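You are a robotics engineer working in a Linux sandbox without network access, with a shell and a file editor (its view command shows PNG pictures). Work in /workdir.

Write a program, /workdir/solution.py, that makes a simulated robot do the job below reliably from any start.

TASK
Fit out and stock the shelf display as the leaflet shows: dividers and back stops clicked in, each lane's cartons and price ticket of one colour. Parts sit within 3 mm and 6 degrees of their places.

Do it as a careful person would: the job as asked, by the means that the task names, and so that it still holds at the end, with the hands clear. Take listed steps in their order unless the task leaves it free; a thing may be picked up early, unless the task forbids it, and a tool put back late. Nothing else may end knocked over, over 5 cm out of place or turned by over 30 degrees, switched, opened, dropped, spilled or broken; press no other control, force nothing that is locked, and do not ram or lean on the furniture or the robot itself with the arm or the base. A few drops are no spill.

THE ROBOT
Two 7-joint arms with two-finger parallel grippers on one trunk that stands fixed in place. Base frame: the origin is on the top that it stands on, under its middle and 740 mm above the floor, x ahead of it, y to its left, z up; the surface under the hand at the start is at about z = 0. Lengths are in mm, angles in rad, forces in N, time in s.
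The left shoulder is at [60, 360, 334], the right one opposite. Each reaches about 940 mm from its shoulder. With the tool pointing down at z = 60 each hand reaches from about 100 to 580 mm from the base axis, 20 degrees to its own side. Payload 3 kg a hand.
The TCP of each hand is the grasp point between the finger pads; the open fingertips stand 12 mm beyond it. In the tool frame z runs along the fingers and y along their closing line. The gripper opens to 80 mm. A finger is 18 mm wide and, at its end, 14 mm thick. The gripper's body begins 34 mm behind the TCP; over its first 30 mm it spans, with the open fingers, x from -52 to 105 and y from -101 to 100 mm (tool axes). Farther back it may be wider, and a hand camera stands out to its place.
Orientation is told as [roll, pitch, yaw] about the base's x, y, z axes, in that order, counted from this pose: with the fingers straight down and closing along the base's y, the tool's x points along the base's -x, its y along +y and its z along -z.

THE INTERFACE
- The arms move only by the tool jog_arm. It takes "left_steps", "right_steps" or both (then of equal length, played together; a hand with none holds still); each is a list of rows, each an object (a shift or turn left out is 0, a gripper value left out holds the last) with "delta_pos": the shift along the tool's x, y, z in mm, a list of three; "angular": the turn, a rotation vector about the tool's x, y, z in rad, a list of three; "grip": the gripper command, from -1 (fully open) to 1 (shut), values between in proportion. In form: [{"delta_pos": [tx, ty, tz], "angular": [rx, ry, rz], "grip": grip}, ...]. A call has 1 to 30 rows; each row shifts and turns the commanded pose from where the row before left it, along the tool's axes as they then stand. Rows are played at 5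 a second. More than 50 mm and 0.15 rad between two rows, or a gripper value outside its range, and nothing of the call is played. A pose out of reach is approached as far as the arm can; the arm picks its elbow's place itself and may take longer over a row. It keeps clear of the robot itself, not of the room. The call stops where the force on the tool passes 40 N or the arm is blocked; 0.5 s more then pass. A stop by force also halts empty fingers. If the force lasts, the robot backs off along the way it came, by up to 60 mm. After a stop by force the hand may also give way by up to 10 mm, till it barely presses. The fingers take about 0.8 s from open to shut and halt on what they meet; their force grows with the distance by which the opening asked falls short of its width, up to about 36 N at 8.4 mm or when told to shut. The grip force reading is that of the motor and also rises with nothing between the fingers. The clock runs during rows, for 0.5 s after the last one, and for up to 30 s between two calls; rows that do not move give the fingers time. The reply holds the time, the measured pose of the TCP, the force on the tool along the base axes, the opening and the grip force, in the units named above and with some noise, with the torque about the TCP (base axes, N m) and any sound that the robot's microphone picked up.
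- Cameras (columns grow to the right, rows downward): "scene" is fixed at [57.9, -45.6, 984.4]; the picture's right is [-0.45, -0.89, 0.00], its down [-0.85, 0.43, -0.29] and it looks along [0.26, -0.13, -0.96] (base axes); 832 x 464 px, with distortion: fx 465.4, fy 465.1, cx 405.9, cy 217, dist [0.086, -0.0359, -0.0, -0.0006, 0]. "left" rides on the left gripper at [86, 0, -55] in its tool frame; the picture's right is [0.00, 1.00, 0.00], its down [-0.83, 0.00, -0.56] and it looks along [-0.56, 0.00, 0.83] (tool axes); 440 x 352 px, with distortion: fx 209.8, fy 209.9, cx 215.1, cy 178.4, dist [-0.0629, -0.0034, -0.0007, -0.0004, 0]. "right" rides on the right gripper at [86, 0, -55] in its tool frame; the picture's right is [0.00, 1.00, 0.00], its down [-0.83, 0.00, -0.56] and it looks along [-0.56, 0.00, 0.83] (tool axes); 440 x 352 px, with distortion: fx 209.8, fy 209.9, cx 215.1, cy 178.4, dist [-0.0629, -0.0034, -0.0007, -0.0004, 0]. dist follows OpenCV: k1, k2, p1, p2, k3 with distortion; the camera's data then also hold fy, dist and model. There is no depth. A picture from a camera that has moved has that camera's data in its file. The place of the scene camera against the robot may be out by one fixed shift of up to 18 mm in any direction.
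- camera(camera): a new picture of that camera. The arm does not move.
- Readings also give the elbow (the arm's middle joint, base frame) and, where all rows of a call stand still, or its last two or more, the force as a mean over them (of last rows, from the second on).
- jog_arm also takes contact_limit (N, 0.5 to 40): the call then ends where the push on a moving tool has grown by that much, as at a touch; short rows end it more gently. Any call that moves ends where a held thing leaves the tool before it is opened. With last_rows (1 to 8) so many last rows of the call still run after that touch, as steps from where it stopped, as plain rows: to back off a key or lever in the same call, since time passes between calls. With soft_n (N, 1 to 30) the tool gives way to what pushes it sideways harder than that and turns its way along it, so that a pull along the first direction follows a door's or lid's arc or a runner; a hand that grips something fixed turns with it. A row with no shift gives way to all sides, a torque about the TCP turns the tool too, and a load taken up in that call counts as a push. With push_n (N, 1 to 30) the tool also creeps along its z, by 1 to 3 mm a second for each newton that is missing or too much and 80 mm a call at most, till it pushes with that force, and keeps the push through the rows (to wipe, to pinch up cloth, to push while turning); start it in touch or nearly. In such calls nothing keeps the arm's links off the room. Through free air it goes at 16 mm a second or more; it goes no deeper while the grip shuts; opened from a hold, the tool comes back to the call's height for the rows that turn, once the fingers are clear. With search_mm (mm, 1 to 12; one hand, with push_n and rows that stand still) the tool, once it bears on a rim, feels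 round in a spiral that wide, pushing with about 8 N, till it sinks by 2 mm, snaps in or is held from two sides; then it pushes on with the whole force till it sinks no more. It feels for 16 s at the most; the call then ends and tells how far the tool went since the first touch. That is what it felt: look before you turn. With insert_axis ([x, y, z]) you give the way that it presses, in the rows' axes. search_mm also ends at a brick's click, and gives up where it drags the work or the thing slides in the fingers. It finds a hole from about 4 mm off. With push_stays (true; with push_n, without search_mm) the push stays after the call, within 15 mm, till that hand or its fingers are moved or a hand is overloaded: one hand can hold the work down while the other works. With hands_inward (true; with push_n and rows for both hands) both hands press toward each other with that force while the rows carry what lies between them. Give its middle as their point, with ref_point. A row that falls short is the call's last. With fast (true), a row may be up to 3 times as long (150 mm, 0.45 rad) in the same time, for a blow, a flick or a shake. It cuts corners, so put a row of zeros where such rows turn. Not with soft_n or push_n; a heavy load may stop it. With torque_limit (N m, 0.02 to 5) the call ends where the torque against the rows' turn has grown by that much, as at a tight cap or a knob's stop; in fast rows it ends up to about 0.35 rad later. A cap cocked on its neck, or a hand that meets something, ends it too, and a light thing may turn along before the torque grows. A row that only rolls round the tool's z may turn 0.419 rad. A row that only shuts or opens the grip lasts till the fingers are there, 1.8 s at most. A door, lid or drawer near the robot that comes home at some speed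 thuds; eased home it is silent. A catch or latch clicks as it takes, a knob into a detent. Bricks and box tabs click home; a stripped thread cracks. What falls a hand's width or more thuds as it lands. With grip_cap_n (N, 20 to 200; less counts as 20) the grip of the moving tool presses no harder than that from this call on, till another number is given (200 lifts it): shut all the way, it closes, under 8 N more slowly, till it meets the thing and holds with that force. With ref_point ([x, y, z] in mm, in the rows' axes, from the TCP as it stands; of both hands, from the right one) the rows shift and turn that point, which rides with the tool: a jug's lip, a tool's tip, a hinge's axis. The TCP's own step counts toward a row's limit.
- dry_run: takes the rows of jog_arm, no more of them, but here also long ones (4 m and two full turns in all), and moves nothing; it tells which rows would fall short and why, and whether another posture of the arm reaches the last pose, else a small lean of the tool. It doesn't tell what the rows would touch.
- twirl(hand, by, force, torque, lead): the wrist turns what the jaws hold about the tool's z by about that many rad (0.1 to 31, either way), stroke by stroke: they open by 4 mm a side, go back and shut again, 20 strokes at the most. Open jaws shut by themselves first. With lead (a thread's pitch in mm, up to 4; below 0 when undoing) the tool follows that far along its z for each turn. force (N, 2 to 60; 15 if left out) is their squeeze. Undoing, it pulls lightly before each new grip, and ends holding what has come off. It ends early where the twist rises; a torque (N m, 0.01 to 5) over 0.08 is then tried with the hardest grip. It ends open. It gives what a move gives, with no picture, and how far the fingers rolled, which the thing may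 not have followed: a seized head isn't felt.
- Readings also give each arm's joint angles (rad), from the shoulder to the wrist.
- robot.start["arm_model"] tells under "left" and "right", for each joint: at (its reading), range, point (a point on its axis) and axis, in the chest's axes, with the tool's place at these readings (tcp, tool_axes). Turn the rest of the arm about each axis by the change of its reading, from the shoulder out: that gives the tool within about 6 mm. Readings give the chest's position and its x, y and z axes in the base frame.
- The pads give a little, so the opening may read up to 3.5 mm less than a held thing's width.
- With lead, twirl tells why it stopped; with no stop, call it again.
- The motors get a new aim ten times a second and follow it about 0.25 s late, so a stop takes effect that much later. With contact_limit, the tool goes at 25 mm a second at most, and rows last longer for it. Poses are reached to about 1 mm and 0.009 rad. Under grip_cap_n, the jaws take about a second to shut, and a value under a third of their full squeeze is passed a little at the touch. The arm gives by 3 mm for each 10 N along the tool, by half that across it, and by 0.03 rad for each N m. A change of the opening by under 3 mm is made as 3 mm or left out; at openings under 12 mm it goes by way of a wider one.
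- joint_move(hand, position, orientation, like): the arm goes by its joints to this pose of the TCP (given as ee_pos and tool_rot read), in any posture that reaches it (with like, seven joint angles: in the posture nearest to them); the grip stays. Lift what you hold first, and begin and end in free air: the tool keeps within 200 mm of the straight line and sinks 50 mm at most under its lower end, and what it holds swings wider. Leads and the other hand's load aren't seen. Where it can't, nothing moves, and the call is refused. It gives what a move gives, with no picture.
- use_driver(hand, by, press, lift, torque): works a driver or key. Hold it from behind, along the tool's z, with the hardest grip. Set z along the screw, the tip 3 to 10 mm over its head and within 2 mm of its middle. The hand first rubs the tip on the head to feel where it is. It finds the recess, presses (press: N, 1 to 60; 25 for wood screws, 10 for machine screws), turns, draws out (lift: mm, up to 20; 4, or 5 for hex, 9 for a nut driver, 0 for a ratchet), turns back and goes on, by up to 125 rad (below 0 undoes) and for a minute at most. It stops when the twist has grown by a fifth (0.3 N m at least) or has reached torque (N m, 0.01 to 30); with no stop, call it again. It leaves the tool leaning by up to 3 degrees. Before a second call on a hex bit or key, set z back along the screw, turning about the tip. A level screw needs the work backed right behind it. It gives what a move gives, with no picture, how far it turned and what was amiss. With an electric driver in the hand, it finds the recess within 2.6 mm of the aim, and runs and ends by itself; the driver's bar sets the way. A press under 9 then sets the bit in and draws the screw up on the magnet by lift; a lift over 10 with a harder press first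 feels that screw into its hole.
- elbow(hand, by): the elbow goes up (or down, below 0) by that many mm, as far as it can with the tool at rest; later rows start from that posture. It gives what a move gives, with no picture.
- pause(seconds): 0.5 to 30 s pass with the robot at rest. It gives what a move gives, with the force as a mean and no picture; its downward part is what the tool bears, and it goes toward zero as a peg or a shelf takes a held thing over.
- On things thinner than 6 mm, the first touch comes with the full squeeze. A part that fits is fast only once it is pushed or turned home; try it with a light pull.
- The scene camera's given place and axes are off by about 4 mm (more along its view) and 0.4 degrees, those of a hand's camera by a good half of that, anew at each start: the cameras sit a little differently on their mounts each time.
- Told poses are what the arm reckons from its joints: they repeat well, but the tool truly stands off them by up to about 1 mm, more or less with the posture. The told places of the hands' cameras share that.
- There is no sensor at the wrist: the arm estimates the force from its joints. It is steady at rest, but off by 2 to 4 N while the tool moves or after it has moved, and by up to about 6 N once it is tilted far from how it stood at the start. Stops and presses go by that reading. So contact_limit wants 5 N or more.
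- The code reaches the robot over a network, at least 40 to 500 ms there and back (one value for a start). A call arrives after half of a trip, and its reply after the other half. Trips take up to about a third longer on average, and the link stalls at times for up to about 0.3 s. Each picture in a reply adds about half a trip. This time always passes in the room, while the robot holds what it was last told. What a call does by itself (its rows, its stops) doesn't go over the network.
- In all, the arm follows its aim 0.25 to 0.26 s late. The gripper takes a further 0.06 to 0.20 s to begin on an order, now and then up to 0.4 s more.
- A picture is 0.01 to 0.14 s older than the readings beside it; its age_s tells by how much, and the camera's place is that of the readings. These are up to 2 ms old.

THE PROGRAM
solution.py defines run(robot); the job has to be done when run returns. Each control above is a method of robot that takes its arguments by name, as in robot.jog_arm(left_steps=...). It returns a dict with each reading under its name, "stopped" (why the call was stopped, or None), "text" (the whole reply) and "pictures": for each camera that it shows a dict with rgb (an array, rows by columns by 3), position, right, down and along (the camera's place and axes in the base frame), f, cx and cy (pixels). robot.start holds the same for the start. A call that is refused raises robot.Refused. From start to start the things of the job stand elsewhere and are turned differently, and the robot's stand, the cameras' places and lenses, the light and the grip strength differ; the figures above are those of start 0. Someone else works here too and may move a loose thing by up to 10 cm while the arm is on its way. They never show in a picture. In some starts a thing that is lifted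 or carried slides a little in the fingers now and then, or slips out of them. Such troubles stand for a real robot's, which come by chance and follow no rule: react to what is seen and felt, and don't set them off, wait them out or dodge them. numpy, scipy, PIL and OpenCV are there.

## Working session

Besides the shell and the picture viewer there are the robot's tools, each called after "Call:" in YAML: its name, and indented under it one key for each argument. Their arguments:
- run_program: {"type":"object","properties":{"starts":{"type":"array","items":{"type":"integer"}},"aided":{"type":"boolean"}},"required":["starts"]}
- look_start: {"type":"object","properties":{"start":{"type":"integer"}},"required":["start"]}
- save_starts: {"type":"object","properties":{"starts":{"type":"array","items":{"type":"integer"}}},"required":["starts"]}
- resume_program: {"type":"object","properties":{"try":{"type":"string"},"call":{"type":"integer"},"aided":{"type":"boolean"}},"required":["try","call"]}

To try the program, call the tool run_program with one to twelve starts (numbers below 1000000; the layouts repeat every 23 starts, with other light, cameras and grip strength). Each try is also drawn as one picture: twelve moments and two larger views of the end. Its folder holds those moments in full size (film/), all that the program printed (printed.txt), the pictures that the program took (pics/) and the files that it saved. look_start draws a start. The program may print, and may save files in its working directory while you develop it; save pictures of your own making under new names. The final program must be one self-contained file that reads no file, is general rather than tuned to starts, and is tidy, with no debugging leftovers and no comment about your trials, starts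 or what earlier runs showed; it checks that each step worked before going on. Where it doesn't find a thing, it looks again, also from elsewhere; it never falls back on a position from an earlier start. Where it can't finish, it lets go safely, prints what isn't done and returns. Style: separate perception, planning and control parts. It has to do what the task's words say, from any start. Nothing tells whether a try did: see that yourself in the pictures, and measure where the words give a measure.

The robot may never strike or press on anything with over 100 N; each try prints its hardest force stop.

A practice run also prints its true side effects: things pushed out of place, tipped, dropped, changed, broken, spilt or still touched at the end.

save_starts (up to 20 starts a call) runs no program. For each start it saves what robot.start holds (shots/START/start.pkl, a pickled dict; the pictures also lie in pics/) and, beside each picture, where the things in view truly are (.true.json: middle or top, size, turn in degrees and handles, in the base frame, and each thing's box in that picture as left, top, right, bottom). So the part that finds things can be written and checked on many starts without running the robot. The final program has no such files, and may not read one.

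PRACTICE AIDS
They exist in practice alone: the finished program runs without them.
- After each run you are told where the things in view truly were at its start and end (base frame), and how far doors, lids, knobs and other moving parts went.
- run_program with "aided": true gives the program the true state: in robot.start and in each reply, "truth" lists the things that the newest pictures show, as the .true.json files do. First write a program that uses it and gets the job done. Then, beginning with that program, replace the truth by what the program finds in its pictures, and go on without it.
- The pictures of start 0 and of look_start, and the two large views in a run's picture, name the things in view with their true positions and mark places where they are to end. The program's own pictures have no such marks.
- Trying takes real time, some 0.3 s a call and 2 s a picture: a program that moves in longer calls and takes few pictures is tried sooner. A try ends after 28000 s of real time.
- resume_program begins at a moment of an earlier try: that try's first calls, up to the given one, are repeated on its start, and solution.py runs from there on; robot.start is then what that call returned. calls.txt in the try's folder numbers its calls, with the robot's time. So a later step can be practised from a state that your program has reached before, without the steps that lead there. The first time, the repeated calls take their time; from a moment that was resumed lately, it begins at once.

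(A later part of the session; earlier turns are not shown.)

```bash
cd /workdir; python3 dev/calls.py 25 15 67 74; python3 - <<'E'
exec(open('/workdir/dev/load.py').read())
for n,k,arg,rep in log((25,15)):
    if 69<=n<=72: print(n,np.round(rep['right_tool_rot'],3),np.round(rep['left_tool_rot'],3),rep['right_torque'],rep['left_torque'],rep['text'][-200:].split('chest axes')[-1][60:])
E
python3 dev/calls.py 25 20 79 84; python3 dev/calls.py 25 9 42 47;
```

```text
67 jog l [ 331.7 -339.7   27.6] [0. 0. 1.] 48.0   
68 jog l [ 332.9 -338.4   19.8] [1. 1. 1.] 48.0   
69 jog l [ 332.7 -339.    20.3] [2. 0. 2.] 42.7   
70 jog l [ 396.4 -339.    19. ] [-8.  0. -1.] 42.7   
71 jog l [ 396.5 -339.    19. ] [-2. -0. -1.] 42.7 {'soft_': 3}  
72 jog l [ 398.5 -338.9   20. ] [ 0.  1. -2.] 47.8   
73 jog l [ 398.1 -338.4   44.9] [ 2.  1. -1.] 47.8   
74 jog l [ 395.9 -341.5  185.2] [ 2.  1. -2.] 47.8   
69 [-0.   -0.84  0.  ] [-0.  0.  0.] [-0.15, 0.11, 0.12] [0.33, 0.17, 0.12] 
70 [-0.   -0.84  0.  ] [0.   0.01 0.  ] [-0.14, 0.12, 0.12] [-0.28, -0.11, -0.09] 
71 [-0.   -0.84  0.  ] [0.   0.01 0.  ] [-0.14, 0.11, 0.12] [-0.2, 0.13, -0.23] 
72 [-0.   -0.84  0.  ] [0.   0.01 0.  ] [-0.14, 0.11, 0.13] [-0.18, -0.15, -0.12] 
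79 jog l [ 219.5 -328.1   20.1] [ 1.  1. -1.] 38.6   
80 jog l [ 219.1 -328.    19.9] [ 1.  2. -0.] 33.6   
81 jog l [ 275.5 -362.    19.5] [-7.  6. -1.] 33.9   
82 jog l [ 275.8 -361.8   19.5] [-5.  1. -1.] 33.9 {'soft_': 3}  
83 jog l [ 277.3 -361.7   20.6] [-3.  0. -1.] 38.9   
84 jog l [ 277.  -362.1   45.3] [-2.  0. -3.] 38.9   
42 jog l [ 331.7 -340.    19.9] [ 0. -1.  1.] 48.1   
43 jog l [ 331.8 -339.9   20. ] [-0.  0.  0.] 42.8   
44 jog l [ 393.6 -303.5   19.6] [-8. -5.  1.] 42.8   
45 jog l [ 393.9 -303.2   19.6] [-5. -3.  0.] 42.6 {'soft_': 3}  
46 jog l [ 393.9 -303.2   19.6] [-2. -1.  1.] 47.6   
47 jog l [ 395.4 -303.3   45.5] [-2. -1. -0.] 47.6   
```

```bash
cd /workdir; sed -i 's/^SELF_PAIRS = .*/SELF_PAIRS = ((0, 5), (0, 6), (0, 7), (1, 5), (1, 6), (1, 7), (2, 5), (2, 6), (2, 7), (3, 7))/' src/f_motion.py; cat > /tmp/a.py <<'E'
exec(open('/workdir/dev/load.py').read())
def lean(a): return round(float(np.degrees(np.arccos(min(1,-a.tools[-1][2,2])))))
def fl(a): return '-' if a is None else f"{a.cost+a.grasp.cost:.1f}{a.hand[0]}"+('F' if abs(a.joints[0][4])>1.7 else '')+('*' if len(a.tools)>2 else '')+f"<{lean(a)}"
W0=layout(15); W0=filled(W0,SEATS[:16]); W0=W0.without([p for p in W0.parts if p.kind is HEADER]); del W0.boards[TRAY]; W0.leaflet=shifted(W0.leaflet,(100,0,0))
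for x in (360,375,390,410)[int(sys.argv[1])::2]:
  for dy in (-50,0,30,60,90):
    W=W0.after_move(BASE,flat_pose(x,-340+dy,-np.pi/2)); out=[]
    W=W.without([p for p in W.parts if not p.seat])
    for seat in STEPS[5]:
        p=Part(TICKET,'blue',W.base@seat.pose,seat)
        out.append(fl(min((a for s in seat_stations(W,p,seat) if (a:=best_access(s,False))),key=lambda a:a.cost+a.grasp.cost,default=None))); W.parts.append(p)
    print(x,dy,round(crampedness(layout(15),BASE,W.base)),out,flush=True)
E
export OMP_NUM_THREADS=1; (python3 /tmp/a.py 0 > /tmp/f0 & python3 /tmp/a.py 1 >/tmp/f1; wait); sort -n -s -k1,1 /tmp/f0 /tmp/f1
```

```text
360 -50 22 ['2.9l<8', '5.8rF*<14', '5.5l*<8']
360 0 22 ['1.9l<8', '5.6l*<4', '5.0l*<8']
360 30 21 ['1.7l<8', '4.2l*<8', '4.2l<4']
360 60 18 ['1.5l<8', '3.5l*<8', '3.9l<4']
360 90 13 ['1.5l<8', '2.7l<8', '3.5l<8']
375 -50 1 ['2.4l<4', '5.2rF*<14', '5.3l*<14']
375 0 2 ['1.8l<8', '4.5l<4', '4.5l<4']
375 30 2 ['1.6l<8', '3.6l<4', '4.0l<14']
375 60 3 ['1.5l<8', '3.3l<4', '3.5l<8']
375 90 0 ['1.5l<8', '2.8l*<14', '3.3l<14']
390 -50 0 ['2.1l<8', '5.1rF*<22', '4.7l<4']
390 0 0 ['1.7l<8', '4.7l*<8', '4.0l<8']
390 30 0 ['1.6l<8', '2.8l<4', '3.6l<8']
390 60 0 ['1.5l<8', '2.4l<8', '3.5l<14']
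390 90 0 ['1.5l<8', '2.0l<8', '3.1l<14']
410 -50 0 ['1.8l<8', '4.5rF*<14', '4.3l<8']
410 0 0 ['1.6l<8', '4.5l*<14', '3.6l<8']
410 30 0 ['1.5l<8', '2.4l<8', '3.4l<14']
410 60 0 ['1.4l<8', '2.0l<8', '3.2l<14']
410 90 0 ['1.4l<8', '1.8l<8', '3.1l<14']
```

```bash
cd /workdir; cat > /tmp/a.py <<'E'
exec(open('/workdir/dev/load.py').read())
import os,re,collections
for n,k,arg,rep in log((25,9)):
    if n in(751,753): print(n,list(rep.keys())[-6:],repr(rep['text'][:200]),repr(rep['text'].split('chest axes')[-1][60:400]))
for d in sorted(glob.glob('/workdir/runs/02[25]_start*')):
    L=pickle.load(open(d+'/log.pkl','rb')); out=[]
    for (_,_,_,r0),(n,k,a,r) in zip(L,L[1:]):
        if k!='jog_arm' or r['stopped'] or 'push_n' in a or 'soft_n' in a: continue
        h='left' if 'left_steps' in a else 'right'
        if 'delta_pos' not in a[h+'_steps'][0]: continue
        T=toolof(r0,h)
        for s in a[h+'_steps']: T=T@pose(s['delta_pos'],rot_of(np.array(s['angular'])))
        e=apart(T,toolof(r,h))[0]
        if e>5 and (not out or n>last+3): out.append(f"{n}:{e:.0f}{h[0]}{np.round(r[h+'_joint angles'],1)}")
        if e>5: last=n
    if out: print(d[-11:],len(out),*out[:7])
E
python3 /tmp/a.py
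```

```text
751 ['right_elbow', 'right hand out of reach, approached as far as the arm can', "right joints allow a turn about the tool's z of", 'chest position', 'chest axes', 'head pan, tilt'] 't: 1533.2\nleft_ee_pos: [381.7, 360.0, 769.9]\nleft_tool_rot: [0.002, -0.841, -0.002]\nleft_force: [1.4, -3.5, 0.2]\nleft_torque: [0.59, 0.18, 0.03]\nleft_finger_gap: 18.4\nleft_gripper_force: 0.1\nleft_join' 'an, tilt: [-0.675, 1.093]'
753 ['right_elbow', 'right hand out of reach, approached as far as the arm can', "right joints allow a turn about the tool's z of", 'chest position', 'chest axes', 'head pan, tilt'] 't: 1535.3\nleft_ee_pos: [381.7, 360.0, 769.9]\nleft_tool_rot: [0.002, -0.841, -0.002]\nleft_force: [1.3, -3.5, 0.1]\nleft_torque: [0.6, 0.17, 0.03]\nleft_finger_gap: 18.4\nleft_gripper_force: 0.0\nleft_joint' 'an, tilt: [-0.675, 1.093]'
/022_start0 4 147:7l[ 0.9  0.5  0.4  2.2 -0.5  0.5  0.2] 183:13l[ 0.8  0.6  0.4  2.1 -0.4  0.6 -1.6] 263:7l[ 0.8  0.6  0.3  1.9  0.1  0.7 -2.1] 487:8l[ 1.2  0.5  0.2  2.1 -0.2  0.5 -1.6]
/022_start1 4 146:5l[ 0.6  0.6  0.6  2.2 -0.6  0.5 -3.1] 180:12l[ 0.8  0.6  0.3  2.  -0.3  0.5 -1.9] 220:6r[ 0.3  0.2  0.2  2.5  0.1  0.6 -2.8] 284:12l[ 0.7  0.6  0.5  2.1 -0.5  0.6 -1.6]
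/022_start2 5 154:8l[ 0.9  0.7  0.3  1.8 -0.3  0.7 -1.8] 234:8l[ 0.8  0.5  0.2  2.1 -0.2  0.5 -0.3] 268:8l[ 0.3  0.6  0.5  2.5 -0.6 -0.3 -0.3] 931:6l[ 0.8  0.4  0.2  2.1 -0.1  0.7 -0.5] 955:7l[ 0.8  0.4  0.2  2.1 -0.1  0.7 -0.5]
/022_start3 3 188:6l[ 0.7  0.3  0.2  2.5 -0.2  0.3  0.8] 219:7l[ 0.7  0.2  0.3  2.6 -0.2  0.3  0.9] 251:7l[ 0.7  0.4  0.2  2.3 -0.2  0.4  0.7]
/022_start4 6 56:6r[ 0.   0.1 -0.4  2.9  0.9  0.8  0.1] 90:9l[ 0.9  1.1  0.5  1.2 -0.5  1.   0.1] 122:10l[ 1.   1.1  0.2  1.1 -0.2  1.  -0.1] 188:5r[ 0.   0.   0.1  2.9 -0.1  0.5 -0.1] 221:5r[ 0.1  0.1  0.   2.9 -0.1  0.8 -0. ] 253:6r[ 0.1  0.3  0.   2.5 -0.1  0.9 -0. ]
/022_start5 6 88:7l[-1.3  0.3  2.   3.  -0.9  0.3 -1.5] 138:7l[ 1.   0.5  0.2  2.2 -0.8  0.5 -1.2] 210:5r[ 0.9  0.1  0.1  2.8 -0.1  0.2  1.2] 247:7l[ 0.2  0.8  1.   2.2 -1.   0.7 -2.8] 282:7l[ 0.6  0.9  0.8  1.8 -0.8  1.1 -3. ] 339:6l[ 0.7  0.3  0.5  2.5 -0.4  0.4 -0.1]
/022_start6 8 163:7l[ 0.9  0.7  0.3  1.8 -0.3  0.7 -1.8] 194:7l[ 0.9  0.5  0.2  2.1 -0.2  0.5 -0.3] 228:12l[ 0.7  0.4  0.3  2.3 -0.3  0.4 -0.3] 263:12l[ 0.5  0.7  0.4  2.1 -0.7 -0.1 -3.1] 534:16r[ 0.6  0.2 -2.2  2.9 -2.7 -0.4 -1. ] 548:16r[ 0.6  0.2 -2.2  2.9 -2.7 -0.4 -1.1] 560:15r[ 0.6  0.2 -2.2  2.9 -2.7 -0.4 -1.1]
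/022_start7 3 52:6r[ 0.7  0.2  0.1  2.7 -0.2  0.2 -2.1] 184:12l[ 0.7  0.5  0.3  2.3 -0.1  0.1 -0.5] 312:8l[ 0.9  0.6  0.3  1.9 -0.3  0.6 -0.3]
/022_start8 2 129:8l[ 0.8  0.8  0.4  1.6 -0.4  0.8 -1.8] 375:7l[ 0.8  0.6  0.2  2.  -0.2  0.6 -0.3]
/022_start9 7 77:8l[ 1.   0.7  0.2  1.7 -0.2  0.7 -1.9] 109:8l[ 0.9  1.   0.4  1.4 -0.4  0.9 -1.8] 140:5l[ 1.   1.2  0.5  0.9 -0.5  1.1 -1.8] 177:8r[-0.2  0.1 -0.   2.8 -0.1  0.5 -0.1] 191:8r[-0.2  0.1 -0.   2.8 -0.1  0.5 -0.1] 314:16l[ 0.9  1.2  0.4  1.  -0.3  0.8 -0.3] 788:5r[ 0.7 -0.  -0.7  3.  -2.9  0.1 -0.3]
025_start11 4 113:7l[ 0.9  0.6  0.2  2.  -0.2  0.5 -1.9] 210:7l[ 0.5  0.4  0.4  2.5 -0.1  0.  -0.6] 242:8l[ 0.9  0.6  0.3  1.9 -0.3  0.6 -0.3] 316:7l[ 0.3  0.6  0.7  2.4  0.5 -0.2 -1.2]
025_start12 5 115:5r[ 0.6  0.2  0.1  2.7 -0.1  0.2  1.1] 215:6l[ 0.1  0.7  0.9  2.2 -0.9  0.7 -3.3] 281:8l[0.7 0.2 0.2 2.6 0.4 0.2 1.8] 351:9r[-0.2  0.6  1.   2.4 -1.   0.6 -2.9] 411:5r[ 0.6  0.2  0.2  2.6 -0.1  0.3 -0.4]
025_start15 9 70:5l[ 1.   1.2  0.2  1.  -0.2  1.   1.2] 103:9l[ 0.9  0.8  0.2  1.7 -0.3  0.7 -1.9] 134:8l[ 1.   0.9  0.2  1.4 -0.2  0.9 -1.9] 207:6r[-0.2  0.1 -0.   2.8 -0.1  0.5 -0.1] 301:8r[-0.4  0.1  0.4  2.8  1.1  0.6  0.4] 817:12r[-0.8 -0.   1.3  3.   2.4 -0.   1.2] 834:12r[-0.8 -0.   1.2  3.   2.4 -0.   1.2]
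025_start17 7 42:6l[ 0.6  1.1  0.6  1.3 -0.7  0.9 -3.5] 104:7l[ 0.9  0.9  0.4  1.6 -0.4  0.8 -0.3] 135:8l[ 0.9  0.9  0.3  1.4 -0.3  0.8 -0.4] 166:10l[ 0.9  1.1  0.2  1.1 -0.2  1.  -0.6] 204:7r[0.2 0.1 0.  2.9 0.3 0.7 0.1] 236:6r[0.1 0.2 0.1 2.6 0.1 0.6 0.2] 270:5r[0.2 0.2 0.  2.7 0.2 0.8 0.1]
025_start18 2 181:7l[ 0.7  0.5  0.5  2.3 -0.5  0.5 -3.1] 249:7l[ 1.   0.3  0.2  2.5 -0.2  0.3 -3.4]
025_start19 5 56:9r[0.5 0.3 0.3 2.5 0.2 0.6 0.6] 119:7l[ 0.7  0.6  0.3  2.   0.1  0.7 -2.1] 189:9l[ 0.1  0.6  0.8  2.4 -1.1  0.2 -3. ] 224:13l[ 0.6  0.7  0.4  2.2 -0.7 -0.1 -3.1] 345:10l[ 1.   0.5  0.1  2.2 -0.1  0.5 -0.4]
025_start20 4 182:5l[ 1.1  1.3  0.5  0.8 -0.4  0.9 -0.3] 219:6r[-0.2  0.1 -0.1  2.9  0.1  0.1 -3.4] 262:5r[-0.8  0.   0.5  2.9 -0.2  0.7 -0.1] 293:5r[-0.2  0.  -0.2  2.9 -0.1  0.5 -0.1]
025_start22 4 87:7r[ 0.7  0.3  0.2  2.6 -0.2  0.3 -2.1] 185:9l[ 0.7  0.2  0.2  2.6 -0.1  0.3 -0.6] 216:7l[ 0.8  0.5  0.3  2.3 -0.3  0.5 -0.3] 275:8l[ 0.7  0.3  0.2  2.5 -0.3  0.3 -0.4]
/025_start6 3 173:11l[ 0.7  0.4  0.3  2.4 -0.3  0.4 -0.3] 205:12l[ 0.9  0.6  0.3  1.9 -0.3  0.6 -0.3] 239:12l[ 0.5  0.6  0.4  2.3 -0.8 -0.2 -3.1]
/025_start7 5 52:5r[ 0.7  0.2  0.1  2.7 -0.1  0.2 -2.2] 145:8l[ 0.8  0.8  0.3  1.7 -0.   0.8 -2.1] 178:10l[ 0.5  0.4  0.4  2.5 -0.2  0.1 -0.5] 237:8l[ 0.9  0.6  0.3  1.9 -0.2  0.6 -0.3] 322:8l[ 0.9  0.5  0.2  2.1 -0.2  0.5 -0.3]
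/025_start8 2 129:7l[ 0.8  0.8  0.4  1.7 -0.4  0.7 -1.8] 321:7l[ 1.   0.7  0.1  1.8 -0.1  0.7 -0.4]
/025_start9 11 77:7l[ 0.9  0.7  0.2  1.9 -0.6  0.6 -1.5] 108:8l[ 0.9  0.8  0.2  1.5 -0.2  0.8 -1.8] 140:9l[ 0.9  1.1  0.4  1.1 -0.4  1.  -1.8] 176:6r[ 0.1  0.1 -0.2  2.8 -0.   0.5 -3.3] 296:13l[ 1.   1.   0.2  1.3 -0.2  0.9 -0.3] 751:5r[-0.9 -0.2  1.6  3.   2.1  0.1  1.7] 768:7r[-0.9 -0.1  1.6  3.   2.1  0.   1.7]
```

```bash
cd /workdir && wc -l src/*.py && ls dev runs | head -80
```

```text
   212 src/a_geometry.py
   142 src/b_robot.py
   324 src/c_edges.py
   205 src/d_models.py
   225 src/e_finding.py
   173 src/e_workplace.py
   176 src/e_zwatch.py
   153 src/f_motion.py
   209 src/g_grasps.py
   238 src/g_routes.py
   149 src/g_tasks.py
   101 src/h_rig.py
   116 src/i_arms.py
   274 src/k_handler.py
   107 src/l_job.py
  2804 total
dev:
alarms.py
build.sh
calls.py
cam.py
dry.py
embed.py
expA.py
expB.py
expC.py
feas.py
fing.py
geo.pkl
geo.py
heldset.py
hook.py
jumps.py
k0.py
kin.py
lay
load.py
map.py
mock.py
p16.py
p17.py
p18.py
p19.py
p20.py
p23.py
plan.py
probe2.py
probe_lib.py
sub.py
survey0.py
survey1.py
t1.py
t2.py
t3.py
tr.py
trace.py
tx.sh
view.py
why.py

runs:
002_start1
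004_start0
005_start0
006_start22
007_start20
008_start16
009_start6
010_start0
010_start12
010_start4
010_start7
011_start12
012_start12
013_start1
013_start12
013_start2
013_start4
013_start7
013_start9
014_start2
014_start9
015_start1
015_start10
015_start12
015_start15
015_start17
015_start20
015_start3
015_start5
015_start8
016_start0
017_start0
018_start0
019_start0
020_start11
```

```bash
cd /workdir && cat src/k_handler.py
```

```text
# =============================================================================
# CONTROL: taking, passing on and leaving parts
# =============================================================================

TOUCH = 8.0  # N
GENTLE_GRIP, FULL_GRIP = 20, 200
LONGEST_SLIDE = 24.0  # by which a part may sit higher in the fingers than it seems to


class Handler:
    """Handles the parts, looking before each step and checking after it."""

    def __init__(self, arms, watch):
        self.arms, self.watch, self.rig, self.place = arms, watch, arms.rig, arms.place
        self.way_down = {}
        self.alarms = 0

    def carry(self, carry):
        part, take = carry.source.part, carry.take
        self._grip(carry.source, take, functools.partial(self._locate, part))
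        held = inverse(self.rig.tool(take.hand)) @ part.pose
        if self.rig.opening(take.hand) < take.grasp.width + 2.5:
            held = squared(held, take.grasp)
        self.arms.hold = Hold(part, take.hand, held, take.grasp, carry.target)
        self.place.parts.remove(part)
        self._lift()
        if carry.handover:
            self._pass_on(carry.handover, carry.leave)
        self.leave(carry.target, carry.leave)

    def drag(self, carry):
        """Slides a board over the bench."""
        def locate(views, doubt):
            return self._locate_board(board, views[-1], doubt) @ carry.source.on_board

        hand, board = carry.take.hand, carry.source.board
        self._grip(carry.source, carry.take, locate)
        grip = inverse(carry.slide[0]) @ self.rig.aim[hand]
        self.rig.jog(hand, *[where @ grip for where in carry.slide[1:]], step=3)
        self.rig.jog(hand, rest=3, soft_n=3)
        self.place.move(board, self.rig.tool(hand) @ inverse(grip))
        self.rig.set_fingers(hand, carry.leave.opening)
        self.way_down[hand] = carry.leave.tools
        self.withdraw()
        self._locate_board(board, self.arms.look(hand), 8.0)

    def leave(self, station, access):
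        """Puts the held part down, or into its socket or clip."""
        hold, hand = self.arms.hold, access.hand
        hold.tries += 1
        self._arrive(access)
        where = self._look_to_leave(station, 6.0)
        if np.any(np.array(apart(where @ inverse(hold.pose), access.tools[-1])) > (3.0, 0.04)):
            raise Setback(f"the {hold.part.name} needs another way down")
        tools = moved_along(access.tools, where @ inverse(hold.pose))
        upper, lower = cut_at_hover(tools, hand_boxes(hold.grasp.span) + hold.boxes(), self.place.things(), 6.5)
        self._come_down(hand, upper)
        where = self._look_to_leave(station, 2.5)
        tools = moved_along(upper[-1:] + lower, where @ inverse(hold.pose))
        if not self._insert(tools, station):
            hold.misses += 1
            hold.part.mishaps[hand, hold.grasp] += 1
            raise Setback(f"the {hold.part.name} did not go home")
        self.rig.set_fingers(hand, max(access.opening, self.rig.opening(hand) + 3.3))
        self.arms.hold = None
        self.place.note(hold.part, shifted(where, (station.where[2, 3] - where[2, 3]) * Z), station.seat)
        self.withdraw(upper[-1][2, 3])
        self._check_left(hold.part, self.arms.look(hand))
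        self.withdraw()
        self.alarms = 0

    def let_go(self):
        """Lowers the held part till it touches something, and lets go of it."""
        hold, start = self.arms.hold, self.rig.aim[self.arms.hold.hand]
        self.way_down[hold.hand] = [start]
        self.rig.jog(hold.hand, shifted(start, -self.arms.load().corners()[..., 2].min() * Z), step=5, contact_limit=TOUCH)
        self.rig.set_fingers(hold.hand, hold.grasp.span + 2 * TAKING_PLAY)
        self._drop_hold("had to be let go")

    def withdraw(self, height=np.inf):
        """Takes each hand back up the way it came, at first straight up; it stays below `height` if that is given."""
        for hand, tools in list(self.way_down.items()):
            here = self.rig.aim[hand]
            above = [tool for tool in tools[::-1] if here[2, 3] + 2 < tool[2, 3] <= height + 0.1]
            if above:
                first = shifted(here, min(above[0][2, 3] - here[2, 3], 25) * Z)
                self.rig.jog(hand, first, step=5, contact_limit=25)
                self.rig.jog(hand, *above)
            if height == np.inf:
                del self.way_down[hand]

    def check_hold(self):
        """Notes it if the held part has slipped out."""
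        hold = self.arms.hold
        if hold and not self._is_gripping(hold.hand, hold.grasp):
            self._drop_hold("slipped out of the fingers")

    def _drop_hold(self, why):
        hold, self.arms.hold = self.arms.hold, None
        hold.part.pose = self.rig.tool(hold.hand) @ hold.pose
        self.place.lose(hold.part)
        raise Setback(f"the {hold.part.name} {why}", hold.part.middle())

    def _is_gripping(self, hand, grasp):
        return max(grasp.width - 4.0, 1.0) < self.rig.opening(hand) < grasp.span + 2.5

    def _arrive(self, access):
        hand = access.hand
        self.arms.park(other_hand(hand))
        effort = np.linalg.norm((access.joints - self.rig.joints(hand)) * JOINT_SWEEP, axis=1) / 4000
        self.arms.go(hand, access.joints[np.argmin(access.costs + effort)])

    def _come_down(self, hand, tools):
        self.way_down[hand] = tools
        if not self.rig.jog(hand, *tools[1:], step=5, contact_limit=1.5 * TOUCH):
            raise Setback(f"the {hand} hand was stopped on its way down", self.rig.tool(hand)[:3, 3])

    def _lower(self, hand, tools):
        """Follows the poses in short stages that make up for the arm's lag; tells whether nothing was touched."""
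        return all(self.rig.jog(hand, self.rig.corrected(hand, tool), step=4, contact_limit=TOUCH)
                   for tool in spaced(tools, 14))

    def _locate(self, part, views, doubt):
        """A part's pose by all these pictures, if the newest still shows it there."""
        if self.watch.locate(part, views[-1:], doubt).is_below(0.28):
            raise Setback(f"the {part.name} is not seen where it was", part.middle())
        part.pose = self.watch.locate(part, views, doubt).pose
        return part.pose

    def _locate_board(self, board, view, doubt):
        where = self.watch.locate_board(board, [view], doubt)
        if where is None:
            raise Setback(f"the {board.name} is not seen where it was", self.place.boards[board][:3, 3])
        return where

    def _check_surroundings(self, view, where):
        """Asks for a new look if something near the work has moved, but not over and over for the same step."""
        spots = self.watch.surprises(view, where[:3, 3]) if self.alarms < 2 else []
        if spots:
            self.alarms += 1
            raise Setback("something has moved", spots[0])

    def _grip(self, station, access, locate):
        """Goes down to a thing, locating it on the way, and shuts the fingers on it."""
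        hand, part = access.hand, station.part
        self.rig.set_fingers(hand, access.opening, grip_cap_n=GENTLE_GRIP if part.kind in (CARTON, TICKET) else FULL_GRIP)
        part.mishaps[hand, access.grasp] += 1
        self._arrive(access)
        views = [self.arms.look(hand)]
        goal = locate(views, 5.0) @ access.grasp.tool
        self._check_surroundings(views[0], station.where)
        if np.any(np.array(apart(goal, access.tools[-1])) > (4.0, 0.08)):
            raise Setback(f"the {part.name} needs another grasp")
        upper, lower = cut_at_hover(moved_along(access.tools, goal), hand_boxes(access.opening), self.place.things(), 8.5)
        self._come_down(hand, upper)
        views.append(self.arms.look(hand))
        goal = locate(views, 3.0) @ access.grasp.tool
        self._check_surroundings(views[1], station.where)
        self._lower(hand, moved_along(upper[-1:] + lower, goal))
        reached = apart(self.rig.tool(hand), goal)[0] < 3.5
        if reached:
            self.rig.set_fingers(hand, 0)
        if not (reached and self._is_gripping(hand, access.grasp)):
            self.rig.set_fingers(hand, access.opening)
            raise Setback(f"the fingers missed the {part.name}", part.middle())
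        part.mishaps[hand, access.grasp] -= 1

    def _lift(self):
        hold = self.arms.hold
        free = self.rig.jog(hold.hand, shifted(self.rig.aim[hold.hand], 12 * Z), step=3, contact_limit=2 * TOUCH)
        self.check_hold()
        if not free:
            self.rig.set_fingers(hold.hand, hold.grasp.span + 2 * TAKING_PLAY)
            self.arms.hold = None
            self.place.note(hold.part, hold.part.pose)
            hold.part.mishaps[hold.hand, hold.grasp] += 1
            raise Setback(f"the {hold.part.name} does not come free", hold.part.middle())
        self.withdraw()
        self.check_hold()

    def _pass_on(self, handover, access):
        hold, grasp = self.arms.hold, access.grasp
        giver, taker = hold.hand, access.hand
        self.arms.go(giver, handover.giver)
        self.check_hold()
        hold.pose = self.watch.locate_held(hold.part, hold.pose, self.rig.look(giver), 0.18)
        if handover_room(hold.true_grasp(), grasp) < 3:
            raise Setback(f"the {hold.part.name} cannot be passed on as it is held")
        self.rig.set_fingers(taker, grasp.width + 14, grip_cap_n=GENTLE_GRIP)
        self.arms.go(taker, handover.taker)
        stand_off = self.rig.aim[taker]
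        where = self.rig.tool(giver) @ hold.pose
        for back in (STAND_OFF, 28):
            self.rig.jog(taker, backed(where @ grasp.tool, back), step=4, contact_limit=TOUCH)
            giving = hand_boxes(hold.grasp.width).at(self.rig.tool(giver))
            where = self.watch.locate_offered(hold.part, where, self.rig.look(taker), giving)
        reached = self._lower(taker, [backed(where @ grasp.tool, back) for back in (28, 0)])
        if reached:
            self.rig.set_fingers(taker, 0, grip_cap_n=GENTLE_GRIP if hold.part.kind in (CARTON, TICKET) else FULL_GRIP)
        if not (reached and self._is_gripping(taker, grasp)):
            self.rig.set_fingers(taker, grasp.width + 14)
            self.rig.jog(taker, stand_off, step=5)
            hold.part.mishaps[giver, hold.grasp] += 1
            raise Setback(f"the {taker} hand missed the {hold.part.name}")
        self.rig.set_fingers(giver, hold.grasp.width + 14)
        self.arms.hold = Hold(hold.part, taker, squared(inverse(self.rig.tool(taker)) @ where, grasp), grasp, hold.target)
        self.rig.jog(giver, backed(self.rig.aim[giver], STAND_OFF), step=5, contact_limit=2 * TOUCH)
        self.check_hold()

    def _look_to_leave(self, station, doubt):
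        """Where a picture shows the held part's place; how the part is held is measured anew."""
        hold = self.arms.hold
        self.check_hold()
        view = self.rig.look(hold.hand)
        hold.pose = self.watch.locate_held(hold.part, hold.pose, view, 0.08 if hold.misses else 0.18)
        view = view.without(self.arms.load().grown(1.0))
        where = self._locate_board(station.board, view, doubt) @ station.on_board if station.board else station.where
        self._check_surroundings(view, where)
        return where

    def _insert(self, tools, station):
        """Lowers the held part along the tool poses till it bears, and presses it home; tells whether it got there."""
        hold, goal, rim, snaps = self.arms.hold, tools[-1], station.rim, self.rig.snaps
        hand, clicks = hold.hand, bool(station.seat) and hold.part.kind.clicks

        def height():
            return self.rig.tool(hand)[2, 3] - goal[2, 3]

        over = [shifted(goal, (rim + lift) * Z) for lift in (4.5, 1.5)]
        if self._lower(hand, [tool for tool in tools if tool[2, 3] > over[0][2, 3]] + over):
            self.rig.jog(hand, self.rig.corrected(hand, shifted(goal, -LONGEST_SLIDE * Z)), step=2, contact_limit=TOUCH)
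        is_in = not hold.has_slid() and abs(height()) < rim - 2.5
        for force in (10, 18, 28) if clicks else (8, 10) if rim else ():
            if self.rig.snaps > snaps if clicks else is_in and height() < 1.3:
                break
            if height() < rim + 8:
                is_in |= self.rig.press(hand, force, search=not is_in)
                is_in |= not hold.has_slid() and abs(height()) < rim - 2.5
        self.check_hold()
        if clicks:
            return self.rig.snaps > snaps or is_in and abs(height()) < 0.7
        return is_in if rim else height() < 3.5

    def _check_left(self, part, view):
        """Makes sure that a part has stayed where it was put."""
        found = self.watch.review(part, [view])
        if found.is_below(0.22) or found.is_above(0.4) and has_strayed(part, found.pose):
            raise Setback(f"the {part.name} is not seen to stand as it was put", part.middle())


def squared(held, grasp):
    """A part's pose in the tool's frame once the pads have turned it square and centred it."""
    k = np.abs(held[1, :3]).argmax()
    sine = np.cross(held[:3, k] * np.sign(held[1, k]), Y)
    held = pose(turn=rot_of(unit(sine) * np.arcsin(np.linalg.norm(sine)))) @ held
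    return shifted(held, -apply(held, grasp.tool[:3, 3])[1] * Y)


def moved_along(tools, goal):
    """The tool poses, all shifted and turned on the spot as the last one is to reach the goal."""
    shift, turn = goal[:3, 3] - tools[-1][:3, 3], goal[:3, :3] @ tools[-1][:3, :3].T
    return [pose(tool[:3, 3] + shift, turn @ tool[:3, :3]) for tool in tools]


def cut_at_hover(tools, body, things, room):
    """A way down in two parts, cut where the body first comes within `room` of the things."""
    for k, ends in enumerate(zip(tools, tools[1:]), 1):
        chain = spaced(ends, 3)
        for hover, tool in zip(chain, chain[1:]):
            if body.at(tool).gap(things) < room:
                return tools[:k] + [hover], tools[k:]
    return tools, tools[-1:]
```

```bash
cd /workdir && cat src/h_rig.py src/i_arms.py src/l_job.py
```

```text
# =============================================================================
# CONTROL: the robot's calls
# =============================================================================

class Setback(Exception):
    """A step did not work out; the job goes on from what it knows, after a new look at `point` if that is given."""

    def __init__(self, what, point=None):
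        super().__init__(what)
        self.point = point


class Rig:
    """The robot's controls in terms of poses, with its latest readings."""

    def __init__(self, robot):
        self.robot, self.reply = robot, robot.start
        self.aim = {hand: self.tool(hand) for hand in HANDS}
        self.told_mount = {hand: inverse(self.tool(hand)) @ View(robot.start["pictures"][hand]).camera
                           for hand in HANDS}
        self.mount = dict(self.told_mount)
        self.snaps = 0

    def _call(self, control, **arguments):
        reply = getattr(self.robot, control)(**arguments)
        self.snaps += sum(line.startswith("heard") and "snap" in line for line in reply.get("text", "").splitlines())
        return reply

    def joints(self, hand):
        return np.array(self.reply[hand + "_joint angles"], float)

    def tool(self, hand):
        turn = Rotation.from_euler("xyz", self.reply[hand + "_tool_rot"]).as_matrix() @ TOOL_DOWN
        return pose(self.reply[hand + "_ee_pos"], turn)

    def opening(self, hand):
        return float(self.reply[hand + "_finger_gap"])

    def force(self, hand):
        return np.array(self.reply[hand + "_force"], float)

    def view(self, hand, picture):
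        view = View(picture, hand, self.opening(hand), {side: self.joints(side) for side in HANDS})
        view.tool = view.camera @ inverse(self.told_mount[hand])
        view.mount_at(self.mount[hand])
        return view

    def look(self, hand):
        return self.view(hand, self._call("camera", camera=hand)["pictures"][hand])

    def hop(self, hand, joints):
        """A short move by the joints; tells whether the robot took it on."""
        tool = tool_pose(hand, joints)
        angles = Rotation.from_matrix(tool[:3, :3] @ TOOL_DOWN).as_euler("xyz")
        try:
            self.reply = self._call("joint_move", hand=hand, position=tool[:3, 3].tolist(),
                                    orientation=angles.tolist(), like=joints.tolist())
        except self.robot.Refused:
            return False
        self.aim[hand] = self.tool(hand) if self.reply["stopped"] else tool
        if self.reply["stopped"]:
            raise Setback(f"the {hand} arm was {self.reply['stopped']}", self.aim[hand][:3, 3])
        return True

    def jog(self, hand, *tools, step=10.0, rest=0, **limits):
        """Moves the tool along straight lines by `step` mm a row, and tells whether it got there."""
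        chain = spaced([self.aim[hand], *tools], step)
        chain += chain[-1:] * rest
        for first in range(0, len(chain) - 1, 30):
            some = chain[first:first + 31]
            self.reply = self._call("jog_arm", **{hand + "_steps": rows_along(some)}, **limits)
            self.aim[hand] = some[-1]
            if self.reply["stopped"] or "push_n" in limits:
                here = self.tool(hand)
                on_line = "row's line" in (self.reply["stopped"] or "")
                self.aim[hand] = min(spaced(some, 0.2), key=lambda tool: apart(tool, here)[0]) if on_line else here
            if self.reply["stopped"]:
                return False
        return True

    def press(self, hand, force, search):
        """Pushes straight down, feeling round for a hole if asked to; tells whether one was found."""
        feeling = {"search_mm": 3} if search else {}
        self.jog(hand, rest=10, push_n=force, insert_axis=(-self.aim[hand][2, :3]).tolist(), **feeling)
        return "held from two sides" in (self.reply["stopped"] or "")

    def corrected(self, hand, tool):
        """What to aim at to reach a tool pose, given by how much the arm now lags behind its aim."""
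        aim, here = self.aim[hand], self.tool(hand)
        return pose(tool[:3, 3] + aim[:3, 3] - here[:3, 3], aim[:3, :3] @ here[:3, :3].T @ tool[:3, :3])

    def set_fingers(self, hand, opening, **limits):
        command = float(np.clip(1 - 2 * opening / FULL_OPENING, -1, 1))
        self.reply = self._call("jog_arm", **{hand + "_steps": [{"grip": command}]}, **limits)


def rows_along(tools):
    changes = [inverse(a) @ b for a, b in zip(tools, tools[1:])]
    return [{"delta_pos": change[:3, 3].tolist(), "angular": rotvec_of(change[:3, :3]).tolist()} for change in changes]


# =============================================================================
# CONTROL: moving through free space and looking round
# =============================================================================

SURVEY_HEIGHT = 410.0
LONGEST_HOP = 520.0


class NoWay(Setback):
    pass


class Arms:
    """Moves one arm at a time round what is known of the workplace."""

    def __init__(self, rig, place):
        self.rig, self.place = rig, place
        self.hold = None
        self.rng = np.random.default_rng(0)

    def load(self):
        """The boxes of the part that a hand holds."""
        return self.hold.boxes().at(self.rig.tool(self.hold.hand)) if self.hold else Boxes()

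    def look(self, hand):
        """A picture in which a held part is blanked out."""
        return self.rig.look(hand).without(self.load().grown(1.0))

    def space(self, hand, height=TALLEST_PART, other=None):
        """The room for an arm that is to stay above a height."""
        obstacles, load = self.place.room(height) + self.place.things(fine=False), None
        if self.hold and self.hold.hand == hand:
            load = spheres_round(self.hold.boxes())
        elif other is None:
            obstacles += self.load()
        return Space(hand, obstacles, self.rig.joints(other_hand(hand)) if other is None else other, load)

    def go(self, hand, joints):
        """Goes to a posture, keeping above the parts as far as the way's two ends allow."""
        space, ends = self.space(hand), np.array([self.rig.joints(hand), joints])
        lowest = (sphere_places(hand, ends, space.load)[..., 2] - space.radius)[:, space.link >= 2].min()
        way = self.space(hand, np.clip(lowest - 15, 0, TALLEST_PART)).way(*ends, self.rng)
        if way is None:
            raise NoWay(f"the {hand} arm finds no free way")
        for goal in way:
            start = self.rig.joints(hand)
            count = int(np.ceil(np.linalg.norm((goal - start) * JOINT_SWEEP) / LONGEST_HOP))
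            for k in range(count):
                self._hop(hand, start + (goal - start) * (k + 1) / count)

    def _hop(self, hand, joints, halvings=2):
        """One move by the joints; if that is refused, shorter ones, and in the end rows of the tool."""
        start = self.rig.joints(hand)
        if self.rig.hop(hand, joints):
            return
        if halvings:
            self._hop(hand, (start + joints) / 2, halvings - 1)
            self._hop(hand, joints, halvings - 1)
            return
        self.rig.jog(hand, *[tool_pose(hand, q) for q in np.linspace(start, joints, 5)[1:]], step=15)
        if np.linalg.norm((self.rig.joints(hand) - joints) * JOINT_SWEEP) > 150:
            raise NoWay(f"the {hand} arm does not reach a posture")

    def rise(self, hand, height):
        """Draws the hand straight up, as far as that is within easy reach."""
        tool, joints = self.rig.aim[hand], self.rig.joints(hand)
        for _ in range(int(np.ceil((height - tool[2, 3]) / 20))):
            joints, reached = follow(hand, joints, shifted(tool, 20 * Z))
            if not reached or limit_margin(joints) < 0.03:
                break
            tool = shifted(tool, 20 * Z)
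        if tool is not self.rig.aim[hand]:
            self.rig.jog(hand, tool, step=20)

    def park(self, hand):
        if np.abs(self.rig.joints(hand) - PARKED).max() > 0.15:
            self.rise(hand, TALLEST_PART + 50)
            self.go(hand, PARKED)

    def look_from(self, hands, cameras):
        """A picture from the first of the camera poses that one of the hands can take, or None."""
        spaces = [self.space(hand, other=PARKED) for hand in hands]
        for camera, space in itertools.product(cameras, spaces):
            hand = space.hand
            joints, cost = space.rated_postures([camera @ inverse(self.rig.mount[hand])], margin=15)
            if len(joints) and cost[0] < 4:
                self.park(other_hand(hand))
                self.rise(hand, TALLEST_PART + 50)
                effort = np.linalg.norm((joints - self.rig.joints(hand)) * JOINT_SWEEP, axis=1) / 1000
                with contextlib.suppress(NoWay):
                    self.go(hand, joints[np.argmin(cost + effort)])
                    return self.look(hand)
        return None

    def look_round(self, point, distance, headings, hands=None):
        """Pictures of a point from several sides."""
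        hands = hands or nearest_hands(point[1])
        views = [self.look_from(hands, cameras_round(point, distance, heading)) for heading in headings]
        return [view for view in views if view]

    def sweep(self, columns):
        """Pictures of the bench from high up: along each column from the near side and from the far side."""
        views = []
        for hand in HANDS:
            mine = [y for y in columns if nearest_hands(y)[0] == hand]
            for x, y, heading in [(250, y, 0.0) for y in mine] + [(540, y, np.pi) for y in mine[::-1]]:
                cameras = [camera_pose((x + shift, y, SURVEY_HEIGHT), heading + turn, 0.35)
                           for shift in (0, 50, -50) for turn in (0, 0.4, -0.4)]
                views.append(self.look_from([hand], cameras))
        return [view for view in views if view]


def nearest_hands(y):
    return HANDS if y > -60 else HANDS[::-1]


# =============================================================================
# THE JOB
# =============================================================================

MOST_SETBACKS = 10  # for each of the leaflet's steps
MOST_DRAGS = 6


class Job:
    def __init__(self, robot):
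        self.rig, self.place = Rig(robot), Workplace()
        self.arms, self.watch = Arms(self.rig, self.place), Watch(self.place)
        self.handler = Handler(self.arms, self.watch)
        self.first_views = [self.rig.view(hand, robot.start["pictures"][hand]) for hand in HANDS]
        self.drags = 0

    def run(self):
        self.survey()
        self.assemble()

    def assemble(self):
        for _ in range(2):
            for step in STEPS:
                self.fill(step)
            self.inspect()
            if not self.place.open_seats(SEATS):
                break
        for hand in HANDS:
            self.arms.park(hand)
        for seat in self.place.open_seats(SEATS):
            print(f"Not done: the {seat.kind.name} at {seat.pose[:2, 3]} on the base.")

    def survey(self):
        rig, place, views = self.rig, self.place, self.first_views
        self._calibrate(views, {view.hand: rough_mount(view, rig.told_mount[view.hand]) for view in views}, [])
        place.note_walls(views)
        for hand in HANDS:
            self.arms.rise(hand, TALLEST + 50)
        for first, last in ((950, 190), (1080, 310)):
            views += self.arms.sweep(place.right + np.linspace(first, last, 4))
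            place.note_walls(views)
            missing = place.read_survey(views)
            if not missing:
                break
        self._calibrate(views, rig.mount, place.marks())
        place.read_survey(views)

    def _calibrate(self, views, mounts, marks):
        self.rig.mount = calibrate(views, mounts, marks, self.place.things() if marks else Boxes())
        for view in views:
            view.mount_at(self.rig.mount[view.hand])

    def fill(self, step):
        place, setbacks, may_drag = self.place, 0, True
        for _ in range(6 * len(step) + MOST_SETBACKS):
            seats = place.open_seats(step)
            if self.arms.hold:
                way = way_to_leave(place, self.arms.hold) if self.arms.hold.tries < 10 else None
                done = self.attempt(self.handler.leave, *way) if way else self.attempt(self.handler.let_go)
            elif not seats or setbacks >= MOST_SETBACKS:
                return
            else:
                early = next_drag(place) if may_drag and self.drags < MOST_DRAGS else None
                carry = early or next_carry(place, seats) or next_drag(place, is_stuck=True)
                if carry is None:
                    return
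                done = self.attempt(self.handler.drag if carry.slide else self.handler.carry, carry)
                self.drags += bool(early)
                may_drag = bool(early) or not done
            setbacks += not done

    def attempt(self, action, *arguments):
        """Tries an action; after a setback the hands draw back and the cameras look again."""
        try:
            action(*arguments)
            return True
        except Setback as setback:
            print(setback)
            point = setback.point
        for _ in range(3):
            try:
                self.handler.check_hold()
                self.handler.withdraw()
                if point is not None:
                    self.look_again(point)
                break
            except Setback as setback:
                print(setback)
                point = point if setback.point is None else setback.point
        return False

    def look_again(self, point):
        place, point = self.place, np.array([*point[:2], 30.0])
        views = self.arms.look_round(point, 290, (0.0, 2.1, -2.1))
        self.watch.update(views, point)
        if place.lost:
            views += self.arms.sweep(place.right + np.linspace(950, 190, 4))
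            self.watch.update(views, point)

    def inspect(self):
        self.look_again(self.place.base[:3, 3])


def run(robot):
    Job(robot).run()
```

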